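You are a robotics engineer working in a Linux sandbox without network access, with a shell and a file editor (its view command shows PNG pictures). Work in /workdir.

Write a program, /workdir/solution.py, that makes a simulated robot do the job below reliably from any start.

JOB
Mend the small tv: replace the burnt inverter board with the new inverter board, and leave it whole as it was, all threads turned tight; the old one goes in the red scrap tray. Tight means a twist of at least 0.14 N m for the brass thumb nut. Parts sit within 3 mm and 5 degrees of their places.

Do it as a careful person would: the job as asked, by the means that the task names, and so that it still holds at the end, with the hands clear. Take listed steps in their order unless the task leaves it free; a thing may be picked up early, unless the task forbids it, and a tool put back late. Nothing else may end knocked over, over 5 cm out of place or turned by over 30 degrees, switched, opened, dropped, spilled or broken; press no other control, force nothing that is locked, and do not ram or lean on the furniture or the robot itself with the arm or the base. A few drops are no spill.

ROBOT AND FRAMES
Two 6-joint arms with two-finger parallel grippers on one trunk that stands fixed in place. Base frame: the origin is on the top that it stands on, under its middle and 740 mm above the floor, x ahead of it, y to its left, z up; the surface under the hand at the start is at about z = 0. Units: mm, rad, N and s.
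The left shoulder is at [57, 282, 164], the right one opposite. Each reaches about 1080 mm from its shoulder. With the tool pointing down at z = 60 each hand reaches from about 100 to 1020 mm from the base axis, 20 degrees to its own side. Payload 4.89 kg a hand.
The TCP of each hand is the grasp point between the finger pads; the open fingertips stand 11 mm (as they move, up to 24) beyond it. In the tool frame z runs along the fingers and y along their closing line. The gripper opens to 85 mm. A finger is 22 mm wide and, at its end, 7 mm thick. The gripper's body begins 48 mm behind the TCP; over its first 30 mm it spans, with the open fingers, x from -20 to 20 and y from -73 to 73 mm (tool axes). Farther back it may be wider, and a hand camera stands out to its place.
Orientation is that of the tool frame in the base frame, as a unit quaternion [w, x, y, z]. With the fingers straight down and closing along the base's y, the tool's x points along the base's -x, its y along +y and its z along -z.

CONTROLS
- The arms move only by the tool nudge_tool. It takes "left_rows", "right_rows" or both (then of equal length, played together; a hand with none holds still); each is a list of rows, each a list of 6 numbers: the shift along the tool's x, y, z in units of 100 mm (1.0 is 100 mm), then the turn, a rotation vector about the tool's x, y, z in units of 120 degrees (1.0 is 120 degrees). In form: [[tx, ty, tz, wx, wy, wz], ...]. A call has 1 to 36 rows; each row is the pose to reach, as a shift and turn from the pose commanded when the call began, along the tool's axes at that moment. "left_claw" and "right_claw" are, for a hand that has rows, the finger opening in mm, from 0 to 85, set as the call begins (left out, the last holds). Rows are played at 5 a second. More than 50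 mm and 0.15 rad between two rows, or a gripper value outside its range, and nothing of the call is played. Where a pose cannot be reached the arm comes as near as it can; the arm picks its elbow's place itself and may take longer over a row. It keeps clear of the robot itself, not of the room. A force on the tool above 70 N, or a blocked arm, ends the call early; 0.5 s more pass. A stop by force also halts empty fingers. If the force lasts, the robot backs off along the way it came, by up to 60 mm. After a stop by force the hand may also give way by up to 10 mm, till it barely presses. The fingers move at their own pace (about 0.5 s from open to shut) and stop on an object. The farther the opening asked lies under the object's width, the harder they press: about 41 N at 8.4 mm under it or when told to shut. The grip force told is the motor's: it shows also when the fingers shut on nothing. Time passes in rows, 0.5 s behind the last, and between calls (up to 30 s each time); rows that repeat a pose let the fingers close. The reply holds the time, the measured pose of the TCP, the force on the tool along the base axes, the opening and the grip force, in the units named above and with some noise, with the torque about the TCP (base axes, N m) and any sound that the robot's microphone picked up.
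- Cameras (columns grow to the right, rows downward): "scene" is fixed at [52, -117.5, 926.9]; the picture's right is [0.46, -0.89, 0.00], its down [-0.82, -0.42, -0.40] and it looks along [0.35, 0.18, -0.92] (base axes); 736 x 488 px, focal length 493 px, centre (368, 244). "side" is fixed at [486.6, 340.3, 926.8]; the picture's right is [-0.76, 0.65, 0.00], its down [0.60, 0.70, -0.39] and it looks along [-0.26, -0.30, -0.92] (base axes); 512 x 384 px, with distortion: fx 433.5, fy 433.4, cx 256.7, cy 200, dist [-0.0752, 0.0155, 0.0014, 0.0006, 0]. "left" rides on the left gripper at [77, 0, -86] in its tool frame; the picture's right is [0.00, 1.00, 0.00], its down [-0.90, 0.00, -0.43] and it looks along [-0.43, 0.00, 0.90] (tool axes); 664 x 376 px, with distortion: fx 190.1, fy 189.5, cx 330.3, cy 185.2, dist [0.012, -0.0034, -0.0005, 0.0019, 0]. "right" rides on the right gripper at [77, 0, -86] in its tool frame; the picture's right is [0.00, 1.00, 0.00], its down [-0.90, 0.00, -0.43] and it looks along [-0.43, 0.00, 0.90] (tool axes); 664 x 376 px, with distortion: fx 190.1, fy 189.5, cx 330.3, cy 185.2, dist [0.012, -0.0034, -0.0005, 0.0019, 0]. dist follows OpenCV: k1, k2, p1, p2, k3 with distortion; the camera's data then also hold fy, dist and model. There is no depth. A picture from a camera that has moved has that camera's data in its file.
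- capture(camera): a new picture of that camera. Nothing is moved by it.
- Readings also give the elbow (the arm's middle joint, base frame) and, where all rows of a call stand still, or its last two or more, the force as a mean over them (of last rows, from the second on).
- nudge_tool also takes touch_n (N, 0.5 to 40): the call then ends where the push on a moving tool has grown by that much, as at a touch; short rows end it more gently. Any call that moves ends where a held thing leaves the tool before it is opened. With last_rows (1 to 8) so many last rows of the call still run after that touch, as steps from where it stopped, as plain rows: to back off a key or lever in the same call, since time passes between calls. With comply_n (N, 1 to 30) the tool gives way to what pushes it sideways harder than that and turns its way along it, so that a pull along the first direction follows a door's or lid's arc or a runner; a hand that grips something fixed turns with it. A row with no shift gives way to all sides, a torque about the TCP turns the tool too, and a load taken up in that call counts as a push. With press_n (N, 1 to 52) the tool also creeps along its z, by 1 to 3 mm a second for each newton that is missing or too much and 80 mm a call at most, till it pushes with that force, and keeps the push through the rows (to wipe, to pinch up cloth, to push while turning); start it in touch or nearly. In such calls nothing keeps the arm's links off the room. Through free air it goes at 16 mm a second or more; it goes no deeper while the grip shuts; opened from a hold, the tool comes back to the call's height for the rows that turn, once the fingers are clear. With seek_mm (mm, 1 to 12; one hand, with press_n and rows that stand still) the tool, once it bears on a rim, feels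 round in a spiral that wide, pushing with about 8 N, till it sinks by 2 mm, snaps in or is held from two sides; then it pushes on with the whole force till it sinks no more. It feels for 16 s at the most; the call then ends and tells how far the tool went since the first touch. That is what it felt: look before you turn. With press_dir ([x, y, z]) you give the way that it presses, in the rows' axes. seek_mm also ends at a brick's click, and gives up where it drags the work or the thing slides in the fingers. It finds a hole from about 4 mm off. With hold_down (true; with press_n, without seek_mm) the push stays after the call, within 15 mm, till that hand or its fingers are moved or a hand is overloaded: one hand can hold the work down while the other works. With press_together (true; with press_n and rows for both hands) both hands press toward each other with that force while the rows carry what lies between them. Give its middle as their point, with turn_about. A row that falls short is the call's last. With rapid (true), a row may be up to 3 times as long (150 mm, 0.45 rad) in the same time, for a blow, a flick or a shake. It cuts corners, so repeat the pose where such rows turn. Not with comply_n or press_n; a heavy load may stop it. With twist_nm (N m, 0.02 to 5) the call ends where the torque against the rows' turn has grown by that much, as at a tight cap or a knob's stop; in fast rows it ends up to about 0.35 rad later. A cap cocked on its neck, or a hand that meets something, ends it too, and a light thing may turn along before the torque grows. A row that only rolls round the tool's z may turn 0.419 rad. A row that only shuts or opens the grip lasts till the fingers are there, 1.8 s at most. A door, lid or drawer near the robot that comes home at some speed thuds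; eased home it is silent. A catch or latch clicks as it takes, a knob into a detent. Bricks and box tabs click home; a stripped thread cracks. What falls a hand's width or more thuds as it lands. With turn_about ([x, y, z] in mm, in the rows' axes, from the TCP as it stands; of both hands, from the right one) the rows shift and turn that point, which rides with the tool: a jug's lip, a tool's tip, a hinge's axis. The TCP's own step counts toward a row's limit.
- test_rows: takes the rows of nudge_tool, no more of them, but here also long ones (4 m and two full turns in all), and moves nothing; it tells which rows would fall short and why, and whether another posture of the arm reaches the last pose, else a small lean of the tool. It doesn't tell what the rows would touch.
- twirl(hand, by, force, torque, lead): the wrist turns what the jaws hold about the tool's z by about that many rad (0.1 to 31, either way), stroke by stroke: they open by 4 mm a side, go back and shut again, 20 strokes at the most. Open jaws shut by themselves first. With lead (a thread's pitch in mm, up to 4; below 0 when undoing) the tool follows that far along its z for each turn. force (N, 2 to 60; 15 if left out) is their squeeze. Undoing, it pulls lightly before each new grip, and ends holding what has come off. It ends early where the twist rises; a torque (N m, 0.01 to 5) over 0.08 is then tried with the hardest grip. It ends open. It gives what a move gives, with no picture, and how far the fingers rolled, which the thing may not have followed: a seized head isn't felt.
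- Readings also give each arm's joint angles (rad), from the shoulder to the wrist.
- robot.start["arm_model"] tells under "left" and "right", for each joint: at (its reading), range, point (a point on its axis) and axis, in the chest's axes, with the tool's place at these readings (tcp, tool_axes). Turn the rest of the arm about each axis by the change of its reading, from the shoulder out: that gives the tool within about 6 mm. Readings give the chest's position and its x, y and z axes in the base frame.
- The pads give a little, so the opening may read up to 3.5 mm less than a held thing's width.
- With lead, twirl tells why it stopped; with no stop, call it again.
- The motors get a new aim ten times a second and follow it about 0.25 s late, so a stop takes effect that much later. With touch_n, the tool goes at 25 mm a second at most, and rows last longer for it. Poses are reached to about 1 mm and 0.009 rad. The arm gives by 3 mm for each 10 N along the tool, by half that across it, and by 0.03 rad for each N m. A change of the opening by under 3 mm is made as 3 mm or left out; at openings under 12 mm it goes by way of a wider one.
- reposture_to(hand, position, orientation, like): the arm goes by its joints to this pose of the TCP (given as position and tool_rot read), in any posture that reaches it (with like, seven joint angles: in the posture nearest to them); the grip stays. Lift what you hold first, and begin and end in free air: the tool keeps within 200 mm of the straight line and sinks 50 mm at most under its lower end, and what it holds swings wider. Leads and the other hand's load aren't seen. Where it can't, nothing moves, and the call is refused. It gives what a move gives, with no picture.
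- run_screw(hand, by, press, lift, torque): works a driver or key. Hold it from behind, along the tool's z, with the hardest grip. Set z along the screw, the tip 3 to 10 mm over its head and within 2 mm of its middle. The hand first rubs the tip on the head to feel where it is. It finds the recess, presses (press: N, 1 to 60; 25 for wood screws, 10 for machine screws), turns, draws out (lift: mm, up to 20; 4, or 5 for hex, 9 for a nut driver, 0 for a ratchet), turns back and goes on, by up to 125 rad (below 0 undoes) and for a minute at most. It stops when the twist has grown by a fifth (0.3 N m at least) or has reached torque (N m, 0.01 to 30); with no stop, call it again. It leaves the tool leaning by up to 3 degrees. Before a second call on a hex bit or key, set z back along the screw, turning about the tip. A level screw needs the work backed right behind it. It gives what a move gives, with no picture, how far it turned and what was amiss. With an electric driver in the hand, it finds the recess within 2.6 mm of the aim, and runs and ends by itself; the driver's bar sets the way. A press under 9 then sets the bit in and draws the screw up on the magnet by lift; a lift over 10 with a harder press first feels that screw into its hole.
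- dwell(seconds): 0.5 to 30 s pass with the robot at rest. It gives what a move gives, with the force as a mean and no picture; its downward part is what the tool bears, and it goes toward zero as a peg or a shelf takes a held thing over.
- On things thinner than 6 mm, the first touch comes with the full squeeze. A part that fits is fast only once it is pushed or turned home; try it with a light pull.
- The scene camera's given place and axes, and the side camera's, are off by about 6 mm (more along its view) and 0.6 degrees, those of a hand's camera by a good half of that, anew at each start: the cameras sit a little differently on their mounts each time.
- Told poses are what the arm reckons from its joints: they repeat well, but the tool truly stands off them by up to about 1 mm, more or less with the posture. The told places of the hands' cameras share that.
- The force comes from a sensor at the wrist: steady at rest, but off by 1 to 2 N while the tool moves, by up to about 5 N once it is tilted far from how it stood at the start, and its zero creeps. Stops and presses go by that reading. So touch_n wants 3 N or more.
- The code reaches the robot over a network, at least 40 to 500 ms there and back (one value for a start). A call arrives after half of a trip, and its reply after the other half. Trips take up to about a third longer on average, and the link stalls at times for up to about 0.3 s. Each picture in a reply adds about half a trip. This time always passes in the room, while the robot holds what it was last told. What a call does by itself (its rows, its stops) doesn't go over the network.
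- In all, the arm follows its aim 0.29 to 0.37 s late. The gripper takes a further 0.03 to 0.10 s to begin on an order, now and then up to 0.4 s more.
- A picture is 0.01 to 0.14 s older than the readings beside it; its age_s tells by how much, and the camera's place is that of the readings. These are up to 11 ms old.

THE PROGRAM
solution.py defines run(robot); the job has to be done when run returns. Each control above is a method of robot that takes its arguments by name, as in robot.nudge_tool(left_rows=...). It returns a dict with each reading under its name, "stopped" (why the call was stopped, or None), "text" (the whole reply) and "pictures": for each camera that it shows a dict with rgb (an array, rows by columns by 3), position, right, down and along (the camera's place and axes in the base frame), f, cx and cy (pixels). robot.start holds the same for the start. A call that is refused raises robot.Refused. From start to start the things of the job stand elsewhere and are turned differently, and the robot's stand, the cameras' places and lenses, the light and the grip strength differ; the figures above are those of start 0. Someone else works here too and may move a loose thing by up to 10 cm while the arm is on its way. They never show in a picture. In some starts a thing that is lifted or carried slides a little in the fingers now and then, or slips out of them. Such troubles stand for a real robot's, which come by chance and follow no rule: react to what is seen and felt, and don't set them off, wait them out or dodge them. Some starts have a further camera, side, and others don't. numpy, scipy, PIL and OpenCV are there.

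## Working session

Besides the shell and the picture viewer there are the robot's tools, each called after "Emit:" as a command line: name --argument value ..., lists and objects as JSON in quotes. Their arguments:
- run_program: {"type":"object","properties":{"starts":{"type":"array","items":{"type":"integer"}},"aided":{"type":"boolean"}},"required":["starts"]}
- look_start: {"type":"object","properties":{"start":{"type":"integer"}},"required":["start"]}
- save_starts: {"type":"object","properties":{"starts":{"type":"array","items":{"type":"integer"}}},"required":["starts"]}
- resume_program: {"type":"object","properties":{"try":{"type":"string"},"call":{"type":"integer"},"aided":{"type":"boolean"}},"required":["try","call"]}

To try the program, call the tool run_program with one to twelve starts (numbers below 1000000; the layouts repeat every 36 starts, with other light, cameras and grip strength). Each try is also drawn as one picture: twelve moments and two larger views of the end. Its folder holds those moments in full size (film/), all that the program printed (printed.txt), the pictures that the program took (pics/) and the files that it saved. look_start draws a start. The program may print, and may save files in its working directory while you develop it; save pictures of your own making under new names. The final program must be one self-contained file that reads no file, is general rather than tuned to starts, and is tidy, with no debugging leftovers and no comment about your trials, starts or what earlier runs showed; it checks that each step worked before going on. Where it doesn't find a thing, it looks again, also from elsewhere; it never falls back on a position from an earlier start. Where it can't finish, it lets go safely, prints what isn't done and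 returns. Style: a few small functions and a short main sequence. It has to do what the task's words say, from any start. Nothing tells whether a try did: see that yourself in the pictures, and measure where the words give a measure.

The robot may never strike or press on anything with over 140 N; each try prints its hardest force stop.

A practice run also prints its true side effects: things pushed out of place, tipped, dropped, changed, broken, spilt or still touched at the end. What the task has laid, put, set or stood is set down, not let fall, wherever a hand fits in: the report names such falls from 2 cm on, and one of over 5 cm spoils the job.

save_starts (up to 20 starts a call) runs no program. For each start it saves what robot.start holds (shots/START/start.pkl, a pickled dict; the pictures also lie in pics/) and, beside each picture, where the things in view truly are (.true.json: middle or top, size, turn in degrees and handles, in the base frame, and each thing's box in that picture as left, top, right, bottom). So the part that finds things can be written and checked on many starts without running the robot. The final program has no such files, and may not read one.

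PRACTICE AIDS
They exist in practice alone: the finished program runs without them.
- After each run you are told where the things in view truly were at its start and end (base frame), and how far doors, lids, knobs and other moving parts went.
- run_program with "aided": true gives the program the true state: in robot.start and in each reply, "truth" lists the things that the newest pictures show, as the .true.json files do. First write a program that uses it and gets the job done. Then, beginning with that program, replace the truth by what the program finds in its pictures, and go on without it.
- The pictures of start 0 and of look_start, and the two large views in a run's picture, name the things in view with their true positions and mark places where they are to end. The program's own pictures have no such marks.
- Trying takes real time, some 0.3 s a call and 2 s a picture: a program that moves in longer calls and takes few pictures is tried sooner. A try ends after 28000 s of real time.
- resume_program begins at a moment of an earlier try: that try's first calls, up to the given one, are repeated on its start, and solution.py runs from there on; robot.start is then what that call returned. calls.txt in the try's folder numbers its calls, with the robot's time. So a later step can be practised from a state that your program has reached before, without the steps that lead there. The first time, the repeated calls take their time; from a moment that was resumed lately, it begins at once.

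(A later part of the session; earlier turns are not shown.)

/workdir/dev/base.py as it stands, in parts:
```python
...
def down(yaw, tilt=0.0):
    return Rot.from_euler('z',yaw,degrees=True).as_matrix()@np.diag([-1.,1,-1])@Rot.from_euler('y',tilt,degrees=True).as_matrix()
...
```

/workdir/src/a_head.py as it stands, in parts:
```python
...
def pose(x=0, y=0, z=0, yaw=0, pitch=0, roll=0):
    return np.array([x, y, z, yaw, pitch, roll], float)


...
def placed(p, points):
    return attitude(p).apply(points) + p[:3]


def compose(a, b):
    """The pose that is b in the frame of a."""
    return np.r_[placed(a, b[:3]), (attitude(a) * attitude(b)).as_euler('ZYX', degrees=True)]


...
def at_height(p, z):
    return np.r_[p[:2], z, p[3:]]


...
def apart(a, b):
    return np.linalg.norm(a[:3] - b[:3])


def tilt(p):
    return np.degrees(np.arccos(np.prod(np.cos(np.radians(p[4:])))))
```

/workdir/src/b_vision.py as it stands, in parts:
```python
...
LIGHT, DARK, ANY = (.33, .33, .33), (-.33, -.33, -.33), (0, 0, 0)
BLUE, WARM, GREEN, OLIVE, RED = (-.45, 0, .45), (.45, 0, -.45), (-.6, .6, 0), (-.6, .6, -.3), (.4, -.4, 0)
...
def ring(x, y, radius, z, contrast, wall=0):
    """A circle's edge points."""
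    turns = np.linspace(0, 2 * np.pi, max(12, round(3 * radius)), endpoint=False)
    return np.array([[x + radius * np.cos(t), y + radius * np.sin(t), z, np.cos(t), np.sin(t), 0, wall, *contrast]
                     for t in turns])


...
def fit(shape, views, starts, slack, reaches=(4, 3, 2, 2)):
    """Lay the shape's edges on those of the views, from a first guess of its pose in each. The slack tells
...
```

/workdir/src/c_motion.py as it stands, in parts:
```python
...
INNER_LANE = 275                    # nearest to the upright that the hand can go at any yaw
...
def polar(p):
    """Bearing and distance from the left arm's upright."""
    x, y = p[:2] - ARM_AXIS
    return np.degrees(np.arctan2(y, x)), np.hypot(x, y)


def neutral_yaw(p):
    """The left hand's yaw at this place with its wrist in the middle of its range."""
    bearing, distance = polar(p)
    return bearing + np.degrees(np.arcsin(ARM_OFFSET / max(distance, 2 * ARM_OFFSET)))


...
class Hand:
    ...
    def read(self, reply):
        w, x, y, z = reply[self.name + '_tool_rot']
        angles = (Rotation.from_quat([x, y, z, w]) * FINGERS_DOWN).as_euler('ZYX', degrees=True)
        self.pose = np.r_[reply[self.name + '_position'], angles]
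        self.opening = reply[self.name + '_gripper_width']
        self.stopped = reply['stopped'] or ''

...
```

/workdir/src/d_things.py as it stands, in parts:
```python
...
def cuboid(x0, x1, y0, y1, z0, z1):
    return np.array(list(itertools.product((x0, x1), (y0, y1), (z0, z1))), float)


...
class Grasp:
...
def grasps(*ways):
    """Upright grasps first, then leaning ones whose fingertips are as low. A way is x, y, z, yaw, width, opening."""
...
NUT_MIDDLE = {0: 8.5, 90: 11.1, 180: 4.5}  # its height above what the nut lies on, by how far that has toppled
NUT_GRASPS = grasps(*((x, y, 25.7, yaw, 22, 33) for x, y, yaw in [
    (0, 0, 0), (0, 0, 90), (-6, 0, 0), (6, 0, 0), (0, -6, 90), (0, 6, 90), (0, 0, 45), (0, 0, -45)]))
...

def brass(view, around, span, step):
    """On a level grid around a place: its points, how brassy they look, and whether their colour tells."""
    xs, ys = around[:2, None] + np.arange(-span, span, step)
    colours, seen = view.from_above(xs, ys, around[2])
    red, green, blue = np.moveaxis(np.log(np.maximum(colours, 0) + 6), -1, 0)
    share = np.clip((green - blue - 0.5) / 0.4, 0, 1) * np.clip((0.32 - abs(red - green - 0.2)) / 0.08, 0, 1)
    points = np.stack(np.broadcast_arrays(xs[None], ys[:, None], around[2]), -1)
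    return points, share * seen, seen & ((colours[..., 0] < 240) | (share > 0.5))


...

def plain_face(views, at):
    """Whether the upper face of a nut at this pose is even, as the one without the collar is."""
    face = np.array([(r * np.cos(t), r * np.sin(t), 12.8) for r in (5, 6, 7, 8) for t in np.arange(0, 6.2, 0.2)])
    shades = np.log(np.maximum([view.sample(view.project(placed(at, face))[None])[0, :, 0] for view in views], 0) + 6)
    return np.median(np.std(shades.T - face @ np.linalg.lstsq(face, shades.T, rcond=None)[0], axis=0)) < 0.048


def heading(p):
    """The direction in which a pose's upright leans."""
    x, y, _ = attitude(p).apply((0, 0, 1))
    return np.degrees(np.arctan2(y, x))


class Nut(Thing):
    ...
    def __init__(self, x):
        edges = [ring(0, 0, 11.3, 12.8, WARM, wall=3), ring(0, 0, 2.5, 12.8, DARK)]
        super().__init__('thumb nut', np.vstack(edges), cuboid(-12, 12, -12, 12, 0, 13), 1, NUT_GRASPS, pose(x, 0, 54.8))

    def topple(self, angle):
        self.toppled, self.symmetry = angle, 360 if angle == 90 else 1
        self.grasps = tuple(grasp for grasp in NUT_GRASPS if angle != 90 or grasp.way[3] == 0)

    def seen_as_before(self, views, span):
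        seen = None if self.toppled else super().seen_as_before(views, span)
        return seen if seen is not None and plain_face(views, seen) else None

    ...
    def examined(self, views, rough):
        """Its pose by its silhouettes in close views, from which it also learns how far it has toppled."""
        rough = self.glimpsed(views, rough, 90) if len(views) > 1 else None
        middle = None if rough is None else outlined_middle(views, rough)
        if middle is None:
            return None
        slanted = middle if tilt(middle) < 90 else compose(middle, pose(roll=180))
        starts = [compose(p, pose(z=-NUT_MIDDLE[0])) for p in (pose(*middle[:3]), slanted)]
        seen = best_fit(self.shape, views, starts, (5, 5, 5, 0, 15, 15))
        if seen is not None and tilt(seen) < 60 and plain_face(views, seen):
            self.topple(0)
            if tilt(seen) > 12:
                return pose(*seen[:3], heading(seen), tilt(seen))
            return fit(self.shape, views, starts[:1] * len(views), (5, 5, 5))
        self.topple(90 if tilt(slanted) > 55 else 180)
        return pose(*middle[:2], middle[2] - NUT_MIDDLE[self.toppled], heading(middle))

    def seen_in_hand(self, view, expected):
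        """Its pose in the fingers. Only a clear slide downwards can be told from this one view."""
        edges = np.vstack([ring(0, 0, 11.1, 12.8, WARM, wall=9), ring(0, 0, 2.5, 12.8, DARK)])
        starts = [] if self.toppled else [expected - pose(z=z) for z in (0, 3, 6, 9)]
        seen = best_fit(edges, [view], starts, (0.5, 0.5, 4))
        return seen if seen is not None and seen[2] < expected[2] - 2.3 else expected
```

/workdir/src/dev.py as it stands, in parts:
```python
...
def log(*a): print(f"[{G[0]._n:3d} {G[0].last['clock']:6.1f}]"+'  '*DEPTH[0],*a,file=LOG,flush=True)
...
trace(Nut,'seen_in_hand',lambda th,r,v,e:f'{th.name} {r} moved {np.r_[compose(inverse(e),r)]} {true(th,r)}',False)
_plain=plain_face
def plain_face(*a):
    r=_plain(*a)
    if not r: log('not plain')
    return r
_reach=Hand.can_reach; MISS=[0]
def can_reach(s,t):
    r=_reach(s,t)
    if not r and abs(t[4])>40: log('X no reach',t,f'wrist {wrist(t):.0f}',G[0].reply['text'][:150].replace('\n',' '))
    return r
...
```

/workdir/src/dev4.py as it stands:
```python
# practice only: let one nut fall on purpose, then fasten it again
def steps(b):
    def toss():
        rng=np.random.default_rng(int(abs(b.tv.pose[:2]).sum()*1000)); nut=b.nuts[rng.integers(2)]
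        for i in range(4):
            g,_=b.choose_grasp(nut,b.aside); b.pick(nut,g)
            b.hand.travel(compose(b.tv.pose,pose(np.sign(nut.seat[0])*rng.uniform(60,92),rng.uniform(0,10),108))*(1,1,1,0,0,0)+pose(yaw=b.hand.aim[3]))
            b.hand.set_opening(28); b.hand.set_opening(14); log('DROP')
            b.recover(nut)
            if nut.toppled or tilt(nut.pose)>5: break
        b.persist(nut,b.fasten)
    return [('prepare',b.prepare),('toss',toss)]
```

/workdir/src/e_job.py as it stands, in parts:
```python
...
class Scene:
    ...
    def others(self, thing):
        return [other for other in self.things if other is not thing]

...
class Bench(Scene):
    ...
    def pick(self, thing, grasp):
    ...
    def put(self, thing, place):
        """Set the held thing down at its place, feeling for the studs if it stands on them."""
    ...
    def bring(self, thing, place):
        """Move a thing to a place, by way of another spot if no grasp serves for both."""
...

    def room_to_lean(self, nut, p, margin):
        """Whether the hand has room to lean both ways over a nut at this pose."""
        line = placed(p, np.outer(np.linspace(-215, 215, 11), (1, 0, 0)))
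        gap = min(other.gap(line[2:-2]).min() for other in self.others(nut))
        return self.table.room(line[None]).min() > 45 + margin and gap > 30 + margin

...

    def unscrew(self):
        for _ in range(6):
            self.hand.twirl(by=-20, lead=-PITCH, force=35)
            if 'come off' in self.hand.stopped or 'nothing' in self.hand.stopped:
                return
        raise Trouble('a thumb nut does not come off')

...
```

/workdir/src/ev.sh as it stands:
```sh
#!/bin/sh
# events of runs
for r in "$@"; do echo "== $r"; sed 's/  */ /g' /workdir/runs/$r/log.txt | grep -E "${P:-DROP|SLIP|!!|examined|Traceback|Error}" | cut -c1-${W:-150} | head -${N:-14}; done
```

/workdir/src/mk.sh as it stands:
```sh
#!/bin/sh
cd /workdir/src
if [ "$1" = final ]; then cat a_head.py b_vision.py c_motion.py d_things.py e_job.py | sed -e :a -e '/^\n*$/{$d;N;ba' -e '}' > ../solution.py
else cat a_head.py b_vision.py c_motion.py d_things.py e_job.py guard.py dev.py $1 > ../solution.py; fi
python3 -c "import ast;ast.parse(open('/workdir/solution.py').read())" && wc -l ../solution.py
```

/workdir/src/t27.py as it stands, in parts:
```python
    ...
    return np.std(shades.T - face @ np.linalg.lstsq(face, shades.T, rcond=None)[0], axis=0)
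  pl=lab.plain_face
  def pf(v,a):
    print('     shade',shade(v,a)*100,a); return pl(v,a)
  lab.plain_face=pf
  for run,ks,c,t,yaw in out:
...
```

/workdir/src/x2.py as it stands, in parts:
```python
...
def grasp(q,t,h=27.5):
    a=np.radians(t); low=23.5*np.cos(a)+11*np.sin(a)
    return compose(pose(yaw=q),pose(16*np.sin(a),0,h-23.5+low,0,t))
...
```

View /workdir/runs/021_start63/film.png

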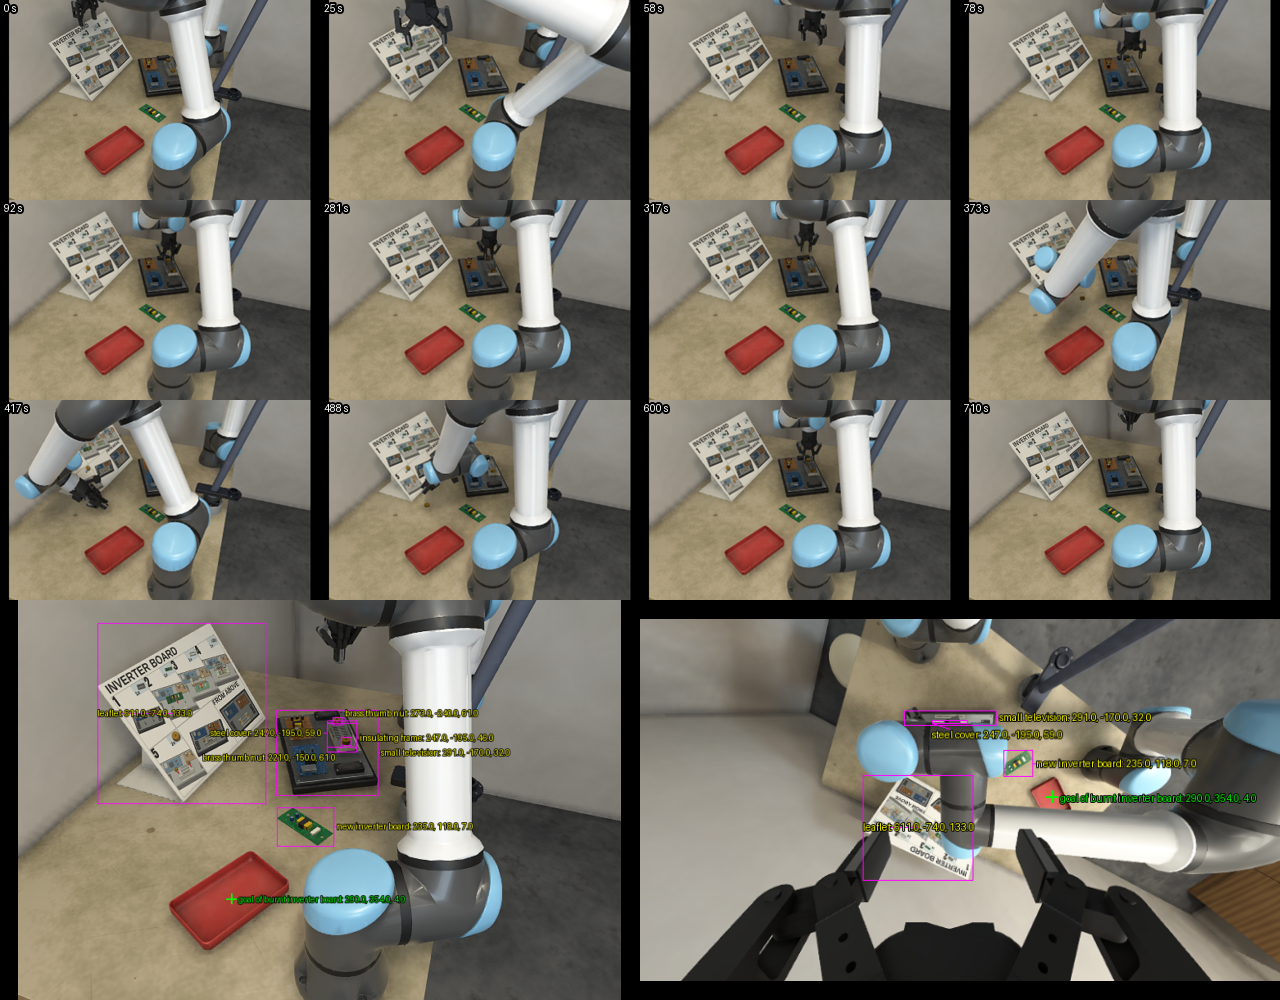

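```bash
cd /workdir/src; mkdir -p old3; cp [a-e]_*.py old3/; python3 - <<'E'
import re
s=open('d_things.py').read()
a=s.index('NUT_GRASPS ='); b=s.index('def brass(')
s=s[:a]+'''NUT_RIM, NUT_HOLE = ring(0, 0, 11.3, 12.8, WARM, wall=3), ring(0, 0, 2.5, 12.8, DARK)
NUT_GRASPS = grasps(*((x, y, 25.7, yaw, 22, 33) for x, y, yaw in [
    (0, 0, 0), (0, 0, 90), (-6, 0, 0), (6, 0, 0), (0, -6, 90), (0, 6, 90), (0, 0, 45), (0, 0, -45)]))
RIM_GRASPS = grasps(*((x, 0, 27, 0, 22, 31) for x in (0, -7, 7)), *((-2, y, 27, 90, 13, 23) for y in (0, -7, 7)))

# A toppled nut is taken with the hand leaning one way, and set down most of a quarter turn on with it leaning the
# other way. It is held so near to the fingers' ends that their corners stay off the table.
QUARTER_TURNS = {angle: [Grasp(compose(pose(z=NUT_MIDDLE[stance], pitch=lean), hold), 22, 33)
                         for stance, lean in ((angle, first), (angle - 90, -41))]
                 for angle, first, hold in ((180, 41, pose(-6.8, 0, 21.8)), (90, 20, pose(1, 0, 20.7)))}


'''+s[b:]
a=s.index('def plain_face'); b=s.index('def heading')
s=s[:a]+'''def collar_up(views, at):
    """Whether the hole of a nut at this pose stands above its rim, as it does when the nut is upside down."""
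    rim = fit(NUT_RIM, views, [at] * len(views), (3, 3, 3))
    return fit(NUT_HOLE, views, [rim] * len(views), (0, 0, 5))[2] > rim[2] + 1.1


'''+s[b:]
s=s.replace('''        edges = [ring(0, 0, 11.3, 12.8, WARM, wall=3), ring(0, 0, 2.5, 12.8, DARK)]
        super().__init__('thumb nut', np.vstack(edges), cuboid(-12, 12, -12, 12, 0, 13), 1, NUT_GRASPS, pose(x, 0, 54.8))
''','''        super().__init__('thumb nut', np.vstack([NUT_RIM, NUT_HOLE]), cuboid(-12, 12, -12, 12, 0, 13), 1,
                         NUT_GRASPS, pose(x, 0, 54.8))
''')
s=s.replace('''        self.toppled, self.symmetry = angle, 360 if angle == 90 else 1
        self.grasps = tuple(grasp for grasp in NUT_GRASPS if angle != 90 or grasp.way[3] == 0)
''','''        self.toppled = angle
        self.symmetry, self.grasps = (360, RIM_GRASPS) if angle == 90 else (1, NUT_GRASPS)
''')
s=s.replace("return seen if seen is not None and plain_face(views, seen) else None","return None if seen is None or collar_up(views, seen) else seen")
s=s.replace("tilt(seen) < 60 and plain_face(views, seen)","tilt(seen) < 60 and not collar_up(views, seen)")
s=s.replace("edges = np.vstack([ring(0, 0, 11.1, 12.8, WARM, wall=9), ring(0, 0, 2.5, 12.8, DARK)])","edges = np.vstack([ring(0, 0, 11.1, 12.8, WARM, wall=9), NUT_HOLE])")
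open('d_things.py','w').write(s)

s=open('e_job.py').read()
a=s.index('    def room_to_lean'); b=s.index('    def unscrew')
s=s[:a]+'''    def can_lean(self, nut, hand, margin=0):
        """Whether the hand has room and reach to hold a nut in this leaning pose."""
        axis = placed(hand, np.outer(np.linspace(-30, 330, 10), (0, 0, 1)))
        gap = min(other.gap(axis[:7]).min() for other in self.others(nut))
        room = min(self.table.room(axis[None]).min() - 45, gap - 30, polar(axis[-1])[1] - INNER_LANE)
        return room > margin and self.hand.can_reach(hand)

    def room_for(self, grasp):
        """The place on open table at which a nut can be held in this leaning grasp."""
        def place(nut):
            for spot in sorted(self.spots[::3], key=lambda spot: apart(spot, nut.pose)):
                options = (pose(*spot, neutral_yaw(spot) + turn) for turn in range(-150, 151, 30))
                yield from (p for p in options if self.can_lean(nut, compose(p, grasp.hand), 12))
        return place

    def turn_up(self, nut):
        """Give a toppled nut a quarter turn or, if there is no room for that, bring it to where there is."""
        take, leave = QUARTER_TURNS[nut.toppled]
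        options = (nut.pose + pose(yaw=yaw) for yaw in range(0, 360, 360 if nut.toppled == 90 else 15))
        turned = next((p for p in options if self.can_lean(nut, compose(p, take.hand))), None)
        if turned is None:
            return self.bring(nut, self.room_for(take))
        nut.pose = at_height(turned, 0)
        self.pick(nut, take)
        nut.topple(nut.toppled - 90)
        self.grasp = leave
        self.put(nut, self.room_for(leave))

'''+s[b:]
open('e_job.py','w').write(s)
s=open('dev.py').read()
s=s.replace('''_plain=plain_face
def plain_face(*a):
    r=_plain(*a)
    if not r: log('not plain')
    return r''','''_collar=collar_up
def collar_up(*a):
    r=_collar(*a)
    if r: log('collar up')
    return r''').replace("abs(t[4])>40","abs(t[4])>15")
open('dev.py','w').write(s)
E
sed -i 's/pl=lab.plain_face/pl=lab.collar_up/; s/lab.plain_face=pf/pass/' t27.py; python3 t27.py | cut -c1-120; ./mk.sh dev4.py
```

```text
_start44 [169. -52.  37.] 180 -> 180 [168.22 -52.03  30.54 161.51   0.     0.  ]  1.5
_start44 [ 149. -240.   37.] 180 -> 180 [ 149.05 -240.84   31.38  153.49    0.      0.  ]  1.0
_start45 [ 187. -217.   37.] 180 -> 180 [ 187.56 -217.81   31.36  148.36    0.      0.  ]  1.4
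_start46 [ 206. -198.   37.] 180 -> 180 [ 205.05 -197.95   30.85   75.71    0.      0.  ]  1.5
_start48 [ 224. -223.   37.] 0 -> 0 [ 224.72 -223.09   30.62    0.      0.      0.  ]  1.5
_start49 [238. -60.  66.] 0 -> 0 [237.77 -59.7   59.72   0.     0.     0.  ]  1.5
_start49 [ 175. -199.   37.] 180 -> 180 [ 174.1  -199.71   31.66  177.7     0.      0.  ]  1.4
_start50 [197. -87.  37.] 180 -> 180 [197.04 -86.17  31.27 114.84   0.     0.  ]  1.4
_start52 [ 233. -237.   37.] 0 -> 0 [ 232.89 -236.14   30.68    0.      0.      0.  ]  1.5
_start53 [169. -89.  66.] 0 -> 0 [170.06 -89.    59.41   0.     0.     0.  ]  1.5
_start54 [ 145. -224.   37.] 0 -> 0 [ 144.45 -222.98   30.46    0.      0.      0.  ]  1.1
_start55 [305. -54.  37.] 180 -> 180 [306.3  -52.1   32.08  -7.59   0.     0.  ]  1.5
_start56 [210.  15.  42.] 90 -> 90 [208.74  16.05  32.96 146.58   0.     0.  ]  1.5
_start57 [ 287. -207.   42.] 90 -> 90 [ 289.68 -206.44   30.66    6.98    0.      0.  ]  1.5
_start58 [264. -88.  37.] 180 -> 180 [265.94 -88.07  30.35 105.13   0.     0.  ]  1.5
_start59 [265. -61.  37.] 180 -> 180 [ 264.35  -61.07   31.06 -113.87    0.      0.  ]  1.5
_start59 [ 282. -223.    7.] 180 -> 180 [ 281.07 -222.4     0.04  121.57    0.      0.  ]  1.5
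_start59 [ 262. -218.    7.] 0 -> 0 [ 260.88 -218.03   -0.45    0.      0.      0.  ]  1.5
_start60 [ 203. -172.   37.] 0 -> 0 [ 201.82 -171.03   30.55    0.      0.      0.  ]  1.5
_start60 [ 171. -177.   37.] 0 -> 0 [ 169.77 -176.     30.29    0.      0.      0.  ]  1.5
_start60 [ 200. -188.   37.] 180 -> 180 [ 199.11 -187.93   30.8   133.66    0.      0.  ]  1.5
_start61 [ 197. -203.   37.] 0 -> 0 [ 197.51 -201.73   30.45    0.      0.      0.  ]  1.5
_start62 [316. -25.  37.] 0 -> 0 [316.53 -24.65  30.29   0.     0.     0.  ]  1.5
_start62 [314. -29.  37.] 0 -> 0 [314.28 -29.32  30.15   0.     0.     0.  ]  1.5
_start62 [339. -38.  37.] 0 -> 0 [340.12 -37.48  30.47   0.     0.     0.  ]  1.5
_start62 [314. -34.  37.] 0 -> 0 [314.83 -34.31  30.19   0.     0.     0.  ]  1.4
_start63 [ 301. -284.   37.] 180 -> 180 [ 301.43 -284.21   31.55  135.08    0.      0.  ]  1.5
_start63 [447. 148.   7.] 180 -> 180 [446.83 148.94   0.64   7.52   0.     0.  ]  1.5
_start63 [445. 145.  12.] 90 -> 90 [446.63 146.7    0.87  32.79   0.     0.  ]  1.7
1218 ../solution.py
```

```bash
cd /workdir/src; ./mk.sh
```

```text
1206 ../solution.py
```

Emit:
run_program --starts '[64,65,66,67,68,69,70,71,72,73,74,75]' --aided true

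```text
start 64: the program ran to its end; ended at 1156 s after 257 calls; force stops 0; side effects: none; picture: runs/022_start64/film.png
truly, at the start (base frame, mm): small television middle [290.0, -168.0, 32.0], turned -130.0 degrees; new inverter board middle [161.0, 253.0, 7.0], turned 131.0 degrees; insulating frame middle [251.0, -136.0, 46.0], turned -130.0 degrees; steel cover middle [251.0, -136.0, 59.0], turned -130.0 degrees; brass thumb nut middle [284.0, -96.0, 61.0], turned -130.0 degrees; brass thumb nut middle [218.0, -176.0, 61.0], turned -130.0 degrees; red scrap tray top [514.0, 210.0, 4.0], turned -106.0 degrees; leaflet middle [619.0, -136.0, 133.0], turned -89.0 degrees; red scrap tray middle [514.0, 210.0, 13.0], turned -106.0 degrees
truly, at the end (base frame, mm): small television middle [288.0, -165.0, 32.0], turned -130.0 degrees; new inverter board middle [249.0, -132.0, 44.0], turned -130.0 degrees; insulating frame middle [249.0, -133.0, 46.0], turned -130.0 degrees; steel cover middle [250.0, -133.0, 59.0], turned -130.0 degrees; brass thumb nut middle [283.0, -93.0, 61.0], turned -169.0 degrees; brass thumb nut middle [216.0, -172.0, 61.0], turned -169.0 degrees; burnt inverter board middle [514.0, 210.0, 11.0], turned -106.0 degrees; red scrap tray top [514.0, 210.0, 4.0], turned -106.0 degrees; leaflet middle [619.0, -136.0, 133.0], turned -89.0 degrees
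The TV is mended.
clock 1155.5 real 1200

start 65: the program ran to its end; ended at 1261 s after 234 calls; force stops 0; side effects: none; picture: runs/022_start65/film.png
truly, at the start (base frame, mm): small television middle [269.0, -226.0, 32.0], turned -84.0 degrees; new inverter board middle [164.0, 79.0, 7.0], turned 50.0 degrees; insulating frame middle [219.0, -232.0, 46.0], turned -84.0 degrees; steel cover middle [219.0, -232.0, 59.0], turned -84.0 degrees; brass thumb nut middle [214.0, -180.0, 61.0], turned -84.0 degrees; brass thumb nut middle [225.0, -283.0, 61.0], turned -84.0 degrees; burnt inverter board middle [219.0, -232.0, 44.0], turned -84.0 degrees; red scrap tray top [421.0, 243.0, 4.0], turned -79.0 degrees; leaflet middle [538.0, -108.0, 133.0], turned -93.0 degrees; red scrap tray middle [421.0, 243.0, 13.0], turned -79.0 degrees
truly, at the end (base frame, mm): small television middle [267.0, -225.0, 32.0], turned -84.0 degrees; new inverter board middle [217.0, -230.0, 44.0], turned -84.0 degrees; insulating frame middle [217.0, -230.0, 46.0], turned -84.0 degrees; steel cover middle [217.0, -231.0, 59.0], turned -84.0 degrees; brass thumb nut middle [211.0, -179.0, 61.0], turned 24.0 degrees; brass thumb nut middle [223.0, -282.0, 61.0], turned -123.0 degrees; burnt inverter board middle [421.0, 243.0, 11.0], turned 101.0 degrees; red scrap tray top [421.0, 243.0, 4.0], turned -79.0 degrees; leaflet middle [538.0, -108.0, 133.0], turned -93.0 degrees
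The TV is mended.
clock 1261.1 real 1280

start 66: the program ran to its end; ended at 1259 s after 382 calls; force stops 0; side effects: none; picture: runs/022_start66/film.png
truly, at the start (base frame, mm): small television middle [286.0, -110.0, 32.0], turned -76.0 degrees; new inverter board middle [319.0, 151.0, 7.0], turned -168.0 degrees; insulating frame middle [237.0, -121.0, 46.0], turned -76.0 degrees; steel cover middle [237.0, -121.0, 59.0], turned -76.0 degrees; brass thumb nut middle [225.0, -71.0, 61.0], turned -76.0 degrees; brass thumb nut middle [249.0, -172.0, 61.0], turned -76.0 degrees; red scrap tray top [267.0, 343.0, 4.0], turned 162.0 degrees; leaflet middle [582.0, 34.0, 133.0], turned -80.0 degrees
truly, at the end (base frame, mm): small television middle [285.0, -109.0, 32.0], turned -77.0 degrees; new inverter board middle [235.0, -120.0, 44.0], turned -77.0 degrees; insulating frame middle [236.0, -120.0, 46.0], turned -77.0 degrees; steel cover middle [236.0, -120.0, 59.0], turned -77.0 degrees; brass thumb nut middle [224.0, -70.0, 61.0], turned 47.0 degrees; brass thumb nut middle [248.0, -171.0, 61.0], turned -116.0 degrees; burnt inverter board middle [266.0, 344.0, 11.0], turned -18.0 degrees; red scrap tray top [267.0, 343.0, 4.0], turned 162.0 degrees; leaflet middle [582.0, 34.0, 133.0], turned -80.0 degrees
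The TV is mended.
clock 1259.3 real 1341

start 67: the program ran to its end; ended at 1214 s after 233 calls; force stops 0; side effects: none; picture: runs/022_start67/film.png
truly, at the start (base frame, mm): small television middle [283.0, -132.0, 32.0], turned -63.0 degrees; new inverter board middle [123.0, 149.0, 7.0], turned 78.0 degrees; insulating frame middle [238.0, -155.0, 46.0], turned -63.0 degrees; steel cover middle [238.0, -155.0, 59.0], turned -63.0 degrees; brass thumb nut middle [214.0, -109.0, 61.0], turned -63.0 degrees; brass thumb nut middle [262.0, -201.0, 61.0], turned -63.0 degrees; burnt inverter board middle [238.0, -155.0, 44.0], turned -63.0 degrees; red scrap tray top [387.0, 226.0, 4.0], turned -83.0 degrees; leaflet middle [599.0, -56.0, 133.0], turned -83.0 degrees; red scrap tray middle [387.0, 226.0, 13.0], turned -83.0 degrees
truly, at the end (base frame, mm): small television middle [281.0, -131.0, 32.0], turned -63.0 degrees; new inverter board middle [237.0, -154.0, 44.0], turned -63.0 degrees; insulating frame middle [237.0, -154.0, 46.0], turned -63.0 degrees; steel cover middle [237.0, -153.0, 59.0], turned -63.0 degrees; brass thumb nut middle [213.0, -107.0, 61.0], turned -103.0 degrees; brass thumb nut middle [260.0, -200.0, 61.0], turned -102.0 degrees; burnt inverter board middle [387.0, 226.0, 11.0], turned 97.0 degrees; red scrap tray top [387.0, 226.0, 4.0], turned -83.0 degrees; leaflet middle [599.0, -56.0, 133.0], turned -83.0 degrees
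The TV is mended.
clock 1214.0 real 1252

start 68: the program ran to its end; ended at 1200 s after 256 calls; force stops 0; side effects: none; picture: runs/022_start68/film.png
truly, at the start (base frame, mm): small television middle [215.0, -121.0, 32.0], turned -72.0 degrees; new inverter board middle [70.0, 245.0, 7.0], turned -126.0 degrees; insulating frame middle [167.0, -137.0, 46.0], turned -72.0 degrees; steel cover middle [167.0, -137.0, 59.0], turned -72.0 degrees; brass thumb nut middle [151.0, -87.0, 61.0], turned -72.0 degrees; brass thumb nut middle [183.0, -186.0, 61.0], turned -72.0 degrees; red scrap tray top [285.0, 268.0, 4.0], turned -83.0 degrees; leaflet middle [506.0, -97.0, 133.0], turned -90.0 degrees
truly, at the end (base frame, mm): small television middle [214.0, -120.0, 32.0], turned -73.0 degrees; new inverter board middle [166.0, -135.0, 44.0], turned -73.0 degrees; insulating frame middle [166.0, -134.0, 46.0], turned -73.0 degrees; steel cover middle [166.0, -135.0, 59.0], turned -73.0 degrees; brass thumb nut middle [150.0, -85.0, 61.0], turned -109.0 degrees; brass thumb nut middle [181.0, -184.0, 61.0], turned -137.0 degrees; burnt inverter board middle [285.0, 269.0, 11.0], turned 97.0 degrees; red scrap tray top [285.0, 268.0, 4.0], turned -83.0 degrees; leaflet middle [506.0, -97.0, 133.0], turned -90.0 degrees
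The TV is mended.
clock 1199.8 real 1254

start 69: the program ran to its end; ended at 1227 s after 290 calls; force stops 0; side effects: none; picture: runs/022_start69/film.png
truly, at the start (base frame, mm): small television middle [297.0, -171.0, 32.0], turned -50.0 degrees; new inverter board middle [141.0, 191.0, 7.0], turned 14.0 degrees; insulating frame middle [259.0, -204.0, 46.0], turned -50.0 degrees; steel cover middle [259.0, -204.0, 59.0], turned -50.0 degrees; brass thumb nut middle [225.0, -164.0, 61.0], turned -50.0 degrees; brass thumb nut middle [292.0, -243.0, 61.0], turned -50.0 degrees; red scrap tray top [371.0, 161.0, 4.0], turned 120.0 degrees; leaflet middle [606.0, -95.0, 133.0], turned -90.0 degrees; red scrap tray middle [371.0, 161.0, 13.0], turned 120.0 degrees
truly, at the end (base frame, mm): small television middle [295.0, -171.0, 32.0], turned -50.0 degrees; new inverter board middle [257.0, -204.0, 44.0], turned -51.0 degrees; insulating frame middle [257.0, -204.0, 46.0], turned -50.0 degrees; steel cover middle [257.0, -203.0, 59.0], turned -50.0 degrees; brass thumb nut middle [224.0, -163.0, 61.0], turned -88.0 degrees; brass thumb nut middle [290.0, -243.0, 61.0], turned -91.0 degrees; burnt inverter board middle [371.0, 162.0, 11.0], turned 121.0 degrees; red scrap tray top [371.0, 161.0, 4.0], turned 120.0 degrees; leaflet middle [606.0, -95.0, 133.0], turned -90.0 degrees
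The TV is mended.
clock 1227.0 real 1286

start 70: the program ran to its end; ended at 1168 s after 232 calls; force stops 0; side effects: none; picture: runs/022_start70/film.png
truly, at the start (base frame, mm): small television middle [275.0, -233.0, 32.0], turned -105.0 degrees; new inverter board middle [132.0, 121.0, 7.0], turned 61.0 degrees; insulating frame middle [226.0, -220.0, 46.0], turned -105.0 degrees; steel cover middle [226.0, -220.0, 59.0], turned -105.0 degrees; brass thumb nut middle [240.0, -170.0, 61.0], turned -105.0 degrees; brass thumb nut middle [213.0, -270.0, 61.0], turned -105.0 degrees; burnt inverter board middle [226.0, -220.0, 44.0], turned -105.0 degrees; red scrap tray top [471.0, 166.0, 4.0], turned 0.0 degrees; leaflet middle [622.0, -184.0, 133.0], turned -88.0 degrees; red scrap tray middle [471.0, 166.0, 13.0], turned 0.0 degrees
truly, at the end (base frame, mm): small television middle [274.0, -232.0, 32.0], turned -105.0 degrees; new inverter board middle [226.0, -220.0, 44.0], turned -105.0 degrees; insulating frame middle [226.0, -219.0, 46.0], turned -105.0 degrees; steel cover middle [225.0, -218.0, 59.0], turned -105.0 degrees; brass thumb nut middle [239.0, -169.0, 61.0], turned -144.0 degrees; brass thumb nut middle [212.0, -269.0, 61.0], turned 157.0 degrees; burnt inverter board middle [473.0, 166.0, 11.0], turned 0.0 degrees; red scrap tray top [471.0, 166.0, 4.0], turned 0.0 degrees; leaflet middle [622.0, -184.0, 133.0], turned -88.0 degrees
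The TV is mended.
clock 1167.7 real 1198

start 71: the program ran to its end; ended at 1355 s after 315 calls; force stops 0; side effects: none; picture: runs/022_start71/film.png
truly, at the start (base frame, mm): small television middle [271.0, -176.0, 32.0], turned -95.0 degrees; new inverter board middle [184.0, 102.0, 7.0], turned -168.0 degrees; insulating frame middle [222.0, -171.0, 46.0], turned -95.0 degrees; steel cover middle [222.0, -171.0, 59.0], turned -95.0 degrees; brass thumb nut middle [227.0, -119.0, 61.0], turned -95.0 degrees; brass thumb nut middle [217.0, -223.0, 61.0], turned -95.0 degrees; burnt inverter board middle [222.0, -171.0, 44.0], turned -95.0 degrees; red scrap tray top [390.0, 229.0, 4.0], turned -118.0 degrees; leaflet middle [598.0, -143.0, 133.0], turned -82.0 degrees; red scrap tray middle [390.0, 229.0, 13.0], turned -118.0 degrees
truly, at the end (base frame, mm): small television middle [270.0, -174.0, 32.0], turned -96.0 degrees; new inverter board middle [220.0, -170.0, 44.0], turned -95.0 degrees; insulating frame middle [221.0, -170.0, 46.0], turned -95.0 degrees; steel cover middle [220.0, -170.0, 59.0], turned -95.0 degrees; brass thumb nut middle [225.0, -118.0, 61.0], turned -131.0 degrees; brass thumb nut middle [215.0, -221.0, 61.0], turned 28.0 degrees; burnt inverter board middle [392.0, 229.0, 11.0], turned 61.0 degrees; red scrap tray top [390.0, 229.0, 4.0], turned -118.0 degrees; leaflet middle [598.0, -143.0, 133.0], turned -82.0 degrees
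The TV is mended.
clock 1355.3 real 1392

start 72: the program ran to its end; ended at 1079 s after 234 calls; force stops 0; side effects: none; picture: runs/022_start72/film.png
truly, at the start (base frame, mm): small television middle [320.0, -55.0, 32.0], turned -98.0 degrees; new inverter board middle [108.0, 137.0, 7.0], turned 31.0 degrees; insulating frame middle [270.0, -47.0, 46.0], turned -98.0 degrees; steel cover middle [270.0, -47.0, 59.0], turned -98.0 degrees; brass thumb nut middle [278.0, 4.0, 61.0], turned -98.0 degrees; brass thumb nut middle [263.0, -99.0, 61.0], turned -98.0 degrees; red scrap tray top [386.0, 283.0, 4.0], turned 88.0 degrees; leaflet middle [608.0, 73.0, 133.0], turned -97.0 degrees; red scrap tray middle [386.0, 283.0, 13.0], turned 88.0 degrees
truly, at the end (base frame, mm): small television middle [317.0, -53.0, 32.0], turned -99.0 degrees; new inverter board middle [268.0, -46.0, 44.0], turned -99.0 degrees; insulating frame middle [268.0, -46.0, 46.0], turned -99.0 degrees; steel cover middle [268.0, -45.0, 59.0], turned -99.0 degrees; brass thumb nut middle [276.0, 6.0, 61.0], turned 169.0 degrees; brass thumb nut middle [260.0, -97.0, 61.0], turned -140.0 degrees; red scrap tray top [386.0, 283.0, 4.0], turned 88.0 degrees; leaflet middle [608.0, 73.0, 133.0], turned -97.0 degrees
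The TV is mended.
clock 1078.9 real 1167

start 73: the program ran to its end; ended at 1107 s after 234 calls; force stops 0; side effects: none; picture: runs/022_start73/film.png
truly, at the start (base frame, mm): small television middle [250.0, -216.0, 32.0], turned -87.0 degrees; new inverter board middle [225.0, 151.0, 7.0], turned 98.0 degrees; insulating frame middle [201.0, -219.0, 46.0], turned -87.0 degrees; steel cover middle [201.0, -219.0, 59.0], turned -87.0 degrees; brass thumb nut middle [197.0, -167.0, 61.0], turned -87.0 degrees; brass thumb nut middle [204.0, -271.0, 61.0], turned -87.0 degrees; burnt inverter board middle [201.0, -219.0, 44.0], turned -87.0 degrees; red scrap tray top [400.0, 263.0, 4.0], turned -80.0 degrees; leaflet middle [576.0, -150.0, 133.0], turned -76.0 degrees; red scrap tray middle [400.0, 263.0, 13.0], turned -80.0 degrees
truly, at the end (base frame, mm): small television middle [248.0, -215.0, 32.0], turned -87.0 degrees; new inverter board middle [199.0, -218.0, 44.0], turned -87.0 degrees; insulating frame middle [199.0, -218.0, 46.0], turned -87.0 degrees; steel cover middle [198.0, -218.0, 59.0], turned -87.0 degrees; brass thumb nut middle [196.0, -166.0, 61.0], turned -2.0 degrees; brass thumb nut middle [201.0, -270.0, 61.0], turned -128.0 degrees; burnt inverter board middle [401.0, 264.0, 11.0], turned 100.0 degrees; red scrap tray top [400.0, 263.0, 4.0], turned -80.0 degrees; leaflet middle [576.0, -150.0, 133.0], turned -76.0 degrees
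The TV is mended.
clock 1107.2 real 1191

start 74: the program ran to its end; ended at 1178 s after 284 calls; force stops 0; side effects: none; picture: runs/022_start74/film.png
truly, at the start (base frame, mm): small television middle [277.0, -138.0, 32.0], turned -34.0 degrees; new inverter board middle [138.0, 198.0, 7.0], turned 117.0 degrees; insulating frame middle [250.0, -179.0, 46.0], turned -34.0 degrees; steel cover middle [250.0, -179.0, 59.0], turned -34.0 degrees; brass thumb nut middle [206.0, -150.0, 61.0], turned -34.0 degrees; brass thumb nut middle [293.0, -208.0, 61.0], turned -34.0 degrees; burnt inverter board middle [250.0, -179.0, 44.0], turned -34.0 degrees; red scrap tray top [402.0, 168.0, 4.0], turned -88.0 degrees; leaflet middle [624.0, -6.0, 133.0], turned -90.0 degrees; red scrap tray middle [402.0, 168.0, 13.0], turned -88.0 degrees
truly, at the end (base frame, mm): small television middle [276.0, -137.0, 32.0], turned -34.0 degrees; new inverter board middle [248.0, -179.0, 44.0], turned -34.0 degrees; insulating frame middle [248.0, -179.0, 46.0], turned -34.0 degrees; steel cover middle [248.0, -178.0, 59.0], turned -34.0 degrees; brass thumb nut middle [205.0, -149.0, 61.0], turned -72.0 degrees; brass thumb nut middle [291.0, -207.0, 61.0], turned -73.0 degrees; burnt inverter board middle [402.0, 168.0, 11.0], turned 92.0 degrees; red scrap tray top [402.0, 168.0, 4.0], turned -88.0 degrees; leaflet middle [624.0, -6.0, 133.0], turned -90.0 degrees
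The TV is mended.
clock 1178.3 real 1267

start 75: the program ran to its end; ended at 1173 s after 254 calls; force stops 0; side effects: none; picture: runs/022_start75/film.png
truly, at the start (base frame, mm): small television middle [240.0, -138.0, 32.0], turned -90.0 degrees; new inverter board middle [323.0, 280.0, 7.0], turned 158.0 degrees; insulating frame middle [190.0, -138.0, 46.0], turned -90.0 degrees; steel cover middle [190.0, -138.0, 59.0], turned -90.0 degrees; brass thumb nut middle [190.0, -86.0, 61.0], turned -90.0 degrees; brass thumb nut middle [191.0, -190.0, 61.0], turned -90.0 degrees; burnt inverter board middle [190.0, -138.0, 44.0], turned -90.0 degrees; red scrap tray top [497.0, 232.0, 4.0], turned -98.0 degrees; leaflet middle [557.0, -106.0, 133.0], turned -94.0 degrees; red scrap tray middle [497.0, 232.0, 13.0], turned -98.0 degrees
truly, at the end (base frame, mm): small television middle [239.0, -137.0, 32.0], turned -90.0 degrees; new inverter board middle [189.0, -136.0, 44.0], turned -90.0 degrees; insulating frame middle [189.0, -138.0, 46.0], turned -90.0 degrees; steel cover middle [189.0, -137.0, 59.0], turned -90.0 degrees; brass thumb nut middle [189.0, -85.0, 61.0], turned 33.0 degrees; brass thumb nut middle [188.0, -189.0, 61.0], turned 52.0 degrees; burnt inverter board middle [497.0, 232.0, 11.0], turned -98.0 degrees; red scrap tray top [497.0, 232.0, 4.0], turned -98.0 degrees; leaflet middle [557.0, -106.0, 133.0], turned -94.0 degrees
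The TV is mended.
clock 1173.4 real 1259
```

```bash
cd /workdir/src; mkdir -p good1; cp [a-e]_*.py good1/; ls ../runs/022_start64; P="SLIP|!!|examined|Traceback|Error|nudge|collar" W=170 ./ev.sh $(cd ../runs; ls -d 022_*)
```

```text
calls.txt
film
film.png
log.txt
pics
printed.txt
solution.py
== 022_start64
[208 780.7] nudge {'press_n': 6, 'seek_mm': 3} [ 284.6 -94.3 85.2 -130.1 -0.1 0.2] left joints allow a turn about the tool's z of: [1.571, -4.363] | the left tool went si
== 022_start65
[185 859.9] nudge {'press_n': 6, 'seek_mm': 3} [ 212.7 -178.1 86.4 -83.8 -0.6 -0.1] left joints allow a turn about the tool's z of: [2.618, -3.316] | the left tool went s
== 022_start66
[197 618.6] !! put Trouble the new board did not stay at its place
[203 624.2] !! come_down_on Trouble the new board was not where it had been
[244 705.8] !! pick Trouble the insulating frame did not come up with the fingers
[258 732.7] examined -> insulating frame None true [236, 171, 8] 39 tilt 0
[270 769.7] examined -> insulating frame [ 236.1 170.1 -0.5 -141. -0. -0.2] agree [0.81, 0.84, 0.93] true [236, 171, 8] 39 tilt 0
[333 893.3] nudge {'press_n': 6, 'seek_mm': 3} [224.3 -70.2 86.2 -76.8 -0.7 0.1] left joints allow a turn about the tool's z of: [2.618, -3.316] | the left tool went sinc
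== 022_start67
== 022_start68
[237 1015.0] nudge {'press_n': 6, 'seek_mm': 3} [ 181.4 -184.3 86.4 -73.3 -0.7 0.1] left joints allow a turn about the tool's z of: [2.793, -3.142] | the left tool went s
== 022_start69
[182 735.7] !! pick Trouble the steel cover did not come up with the fingers
[196 763.6] examined -> steel cover [ 198.4 -321.5 0.1 -68. -0. -0.8] agree [0.85, 0.88, 0.9] true [198, -323, 6] -68 tilt 0
== 022_start70
== 022_start71
[166 790.3] SLIP [196.1 -77.9 108.4 -93.2 0.2 -0.2] 40.0 stopped in row 20 (left hand): the held thing left the tool; the commanded pose 
[166 790.3] !! hover Trouble a part slipped out of the fingers
[180 817.5] examined -> steel cover [155.7 -54.2 10.7 84.7 0.1 -26.6] agree [0.88, 0.9, 0.91] true [152, -54, 16] -95 tilt 26
[194 838.6] nudge {'touch_n': 5} [137.4 -53.2 56.9 -95.1 -0.2 26.6] left hand out of reach, approached as far as the arm can: row 21 (row 21: the arm would meet the robot
[194 838.6] !! come_down_on Trouble the fingers met something above the steel cover
[208 866.3] examined -> steel cover [155.8 -54.2 10.9 -95.3 -0.1 26.8] agree [0.89, 0.9, 0.9] true [152, -54, 16] -95 tilt 26
[263 964.7] nudge {'press_n': 6, 'seek_mm': 3} [ 225.8 -118.3 85.4 -95.1 0.1 -0.5] left joints allow a turn about the tool's z of: [2.443, -3.665] | the left tool went si
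[296 1171.7] nudge {'press_n': 6, 'seek_mm': 3} [ 215. -220.8 85. -95.1 -0.6 0.5] left joints allow a turn about the tool's z of: [2.443, -3.491] | the left tool went sin
== 022_start72
[185 704.0] nudge {'press_n': 6, 'seek_mm': 3} [276.9 4.8 86.3 -98.8 -0.4 0.5] left joints allow a turn about the tool's z of: [2.094, -3.84] | the left tool went since t
== 022_start73
[185 735.8] nudge {'press_n': 6, 'seek_mm': 3} [ 195.6 -165.3 86.2 -86.6 -0.1 0.1] left joints allow a turn about the tool's z of: [2.618, -3.316] | the left tool went si
== 022_start74
[139 626.1] SLIP [142.9 178.1 66. -82.6 20. -0.1] 16.0 stopped in row 5 (left hand): the held thing left the tool; the commanded pose i
[139 626.1] !! hover Trouble a part slipped out of the fingers
[153 652.9] examined -> new board [138.6 193.6 -0.2 110.8 -0.1 -0.2] agree [0.84, 0.89, 0.86] true [139, 194, 7] 111 tilt 0
== 022_start75
[154 689.1] nudge {'press_n': 6, 'seek_mm': 3} [ 190. -135.5 64.1 -90.2 0.6 -0.4] left joints allow a turn about the tool's z of: [2.443, -3.491] | the left tool went sin
[205 795.4] nudge {'press_n': 6, 'seek_mm': 3} [189.1 -84.8 86.2 -90. -0.9 0.7] left joints allow a turn about the tool's z of: [2.443, -3.491] | the left tool went since
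```

```bash
cd /workdir/runs; for r in 022_*; do echo "$r: $(grep -E 'is_down|twist' $r/log.txt | sed 's/  */ /g; s/.*torque.: \([0-9.]*\)} rolled \([0-9.]*\) at \[\([^]]*\)\].*/T\1 r\2/; s/.*is_down -> \(\w*\) \[ *[-0-9.]* *[-0-9.]* *\([0-9.]*\).*/\1 \2/' | tr '\n' ' ') lower: $(grep 'lower ->' $r/log.txt | sed 's/.*lower -> \([-0-9.]*\).*/\1/' | tr '\n' ' ')"; done
```

```text
022_start64: T0.25 r6.056 True 92.1 T0.25 r6.231 True 91.7  lower: -1.3 -1.1 -0.8 -1.2 0.5 -0.4 -0.2 -0.7 -1.1 3.2 -0.3 0.1 
022_start65: T0.25 r6.597 True 91.8 T0.25 r6.144 True 92.  lower: -1.6 -0.4 0.1 -0.8 0.7 -0.0 -1.0 2.1 3.8 1.0 -0.8 
022_start66: T0.25 r6.213 True 92. T0.25 r6.213 True 91.8  lower: -0.9 0.4 -0.5 -0.9 0.6 -1.0 0.2 -0.5 -0.4 -0.9 -0.9 3.3 0.8 1.1 
022_start67: T0.25 r6.039 True 91.4 T0.25 r6.039 True 91.8  lower: -1.6 -0.8 -0.8 -0.8 0.3 -0.4 -1.1 -0.7 0.2 -0.7 
022_start68: T0.25 r5.864 True 91.6 T0.25 r6.301 True 91.6  lower: -1.5 -0.3 0.3 -0.3 0.6 0.8 -0.5 -1.2 -0.1 -0.1 3.2 0.8 
022_start69: T0.25 r6.231 True 92. T0.25 r6.231 True 91.9  lower: -1.3 0.3 0.0 -0.7 0.0 -0.6 -0.9 -1.1 -2.4 -0.1 -0.8 1.1 
022_start70: T0.25 r6.039 True 92.2 T0.25 r6.667 True 92.1  lower: -1.7 -0.9 -1.0 -1.3 0.4 -0.3 -1.1 -0.5 0.9 -0.1 
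022_start71: T0.25 r5.794 True 92.4 T0.25 r6.423 True 92.6  lower: -1.8 1.1 -0.4 -1.0 -0.1 -0.2 -0.8 -1.3 -0.2 4.2 -0.1 2.9 -0.4 
022_start72: T0.25 r6.37 True 92.1 T0.25 r6.109 True 92.5  lower: -1.8 -1.3 -1.5 -1.2 0.0 -0.1 -1.4 -1.0 3.1 0.9 -1.0 
022_start73: T0.25 r6.912 True 92.3 T0.25 r6.196 True 92.1  lower: 0.6 -0.1 -0.9 -1.2 -0.1 -0.7 -0.5 -1.0 3.9 0.6 -0.0 
022_start74: T0.25 r6.144 True 92.1 T0.25 r5.986 True 92.  lower: -0.2 -1.0 -1.5 -1.0 0.3 -0.4 -0.3 -1.3 -1.5 -0.4 0.8 
022_start75: T0.25 r6.44 True 92.7 T0.25 r5.986 True 92.4  lower: -1.2 -1.3 -0.2 -1.1 0.0 -0.6 27.4 -0.3 -0.6 0.1 3.4 0.8 -0.6 
```

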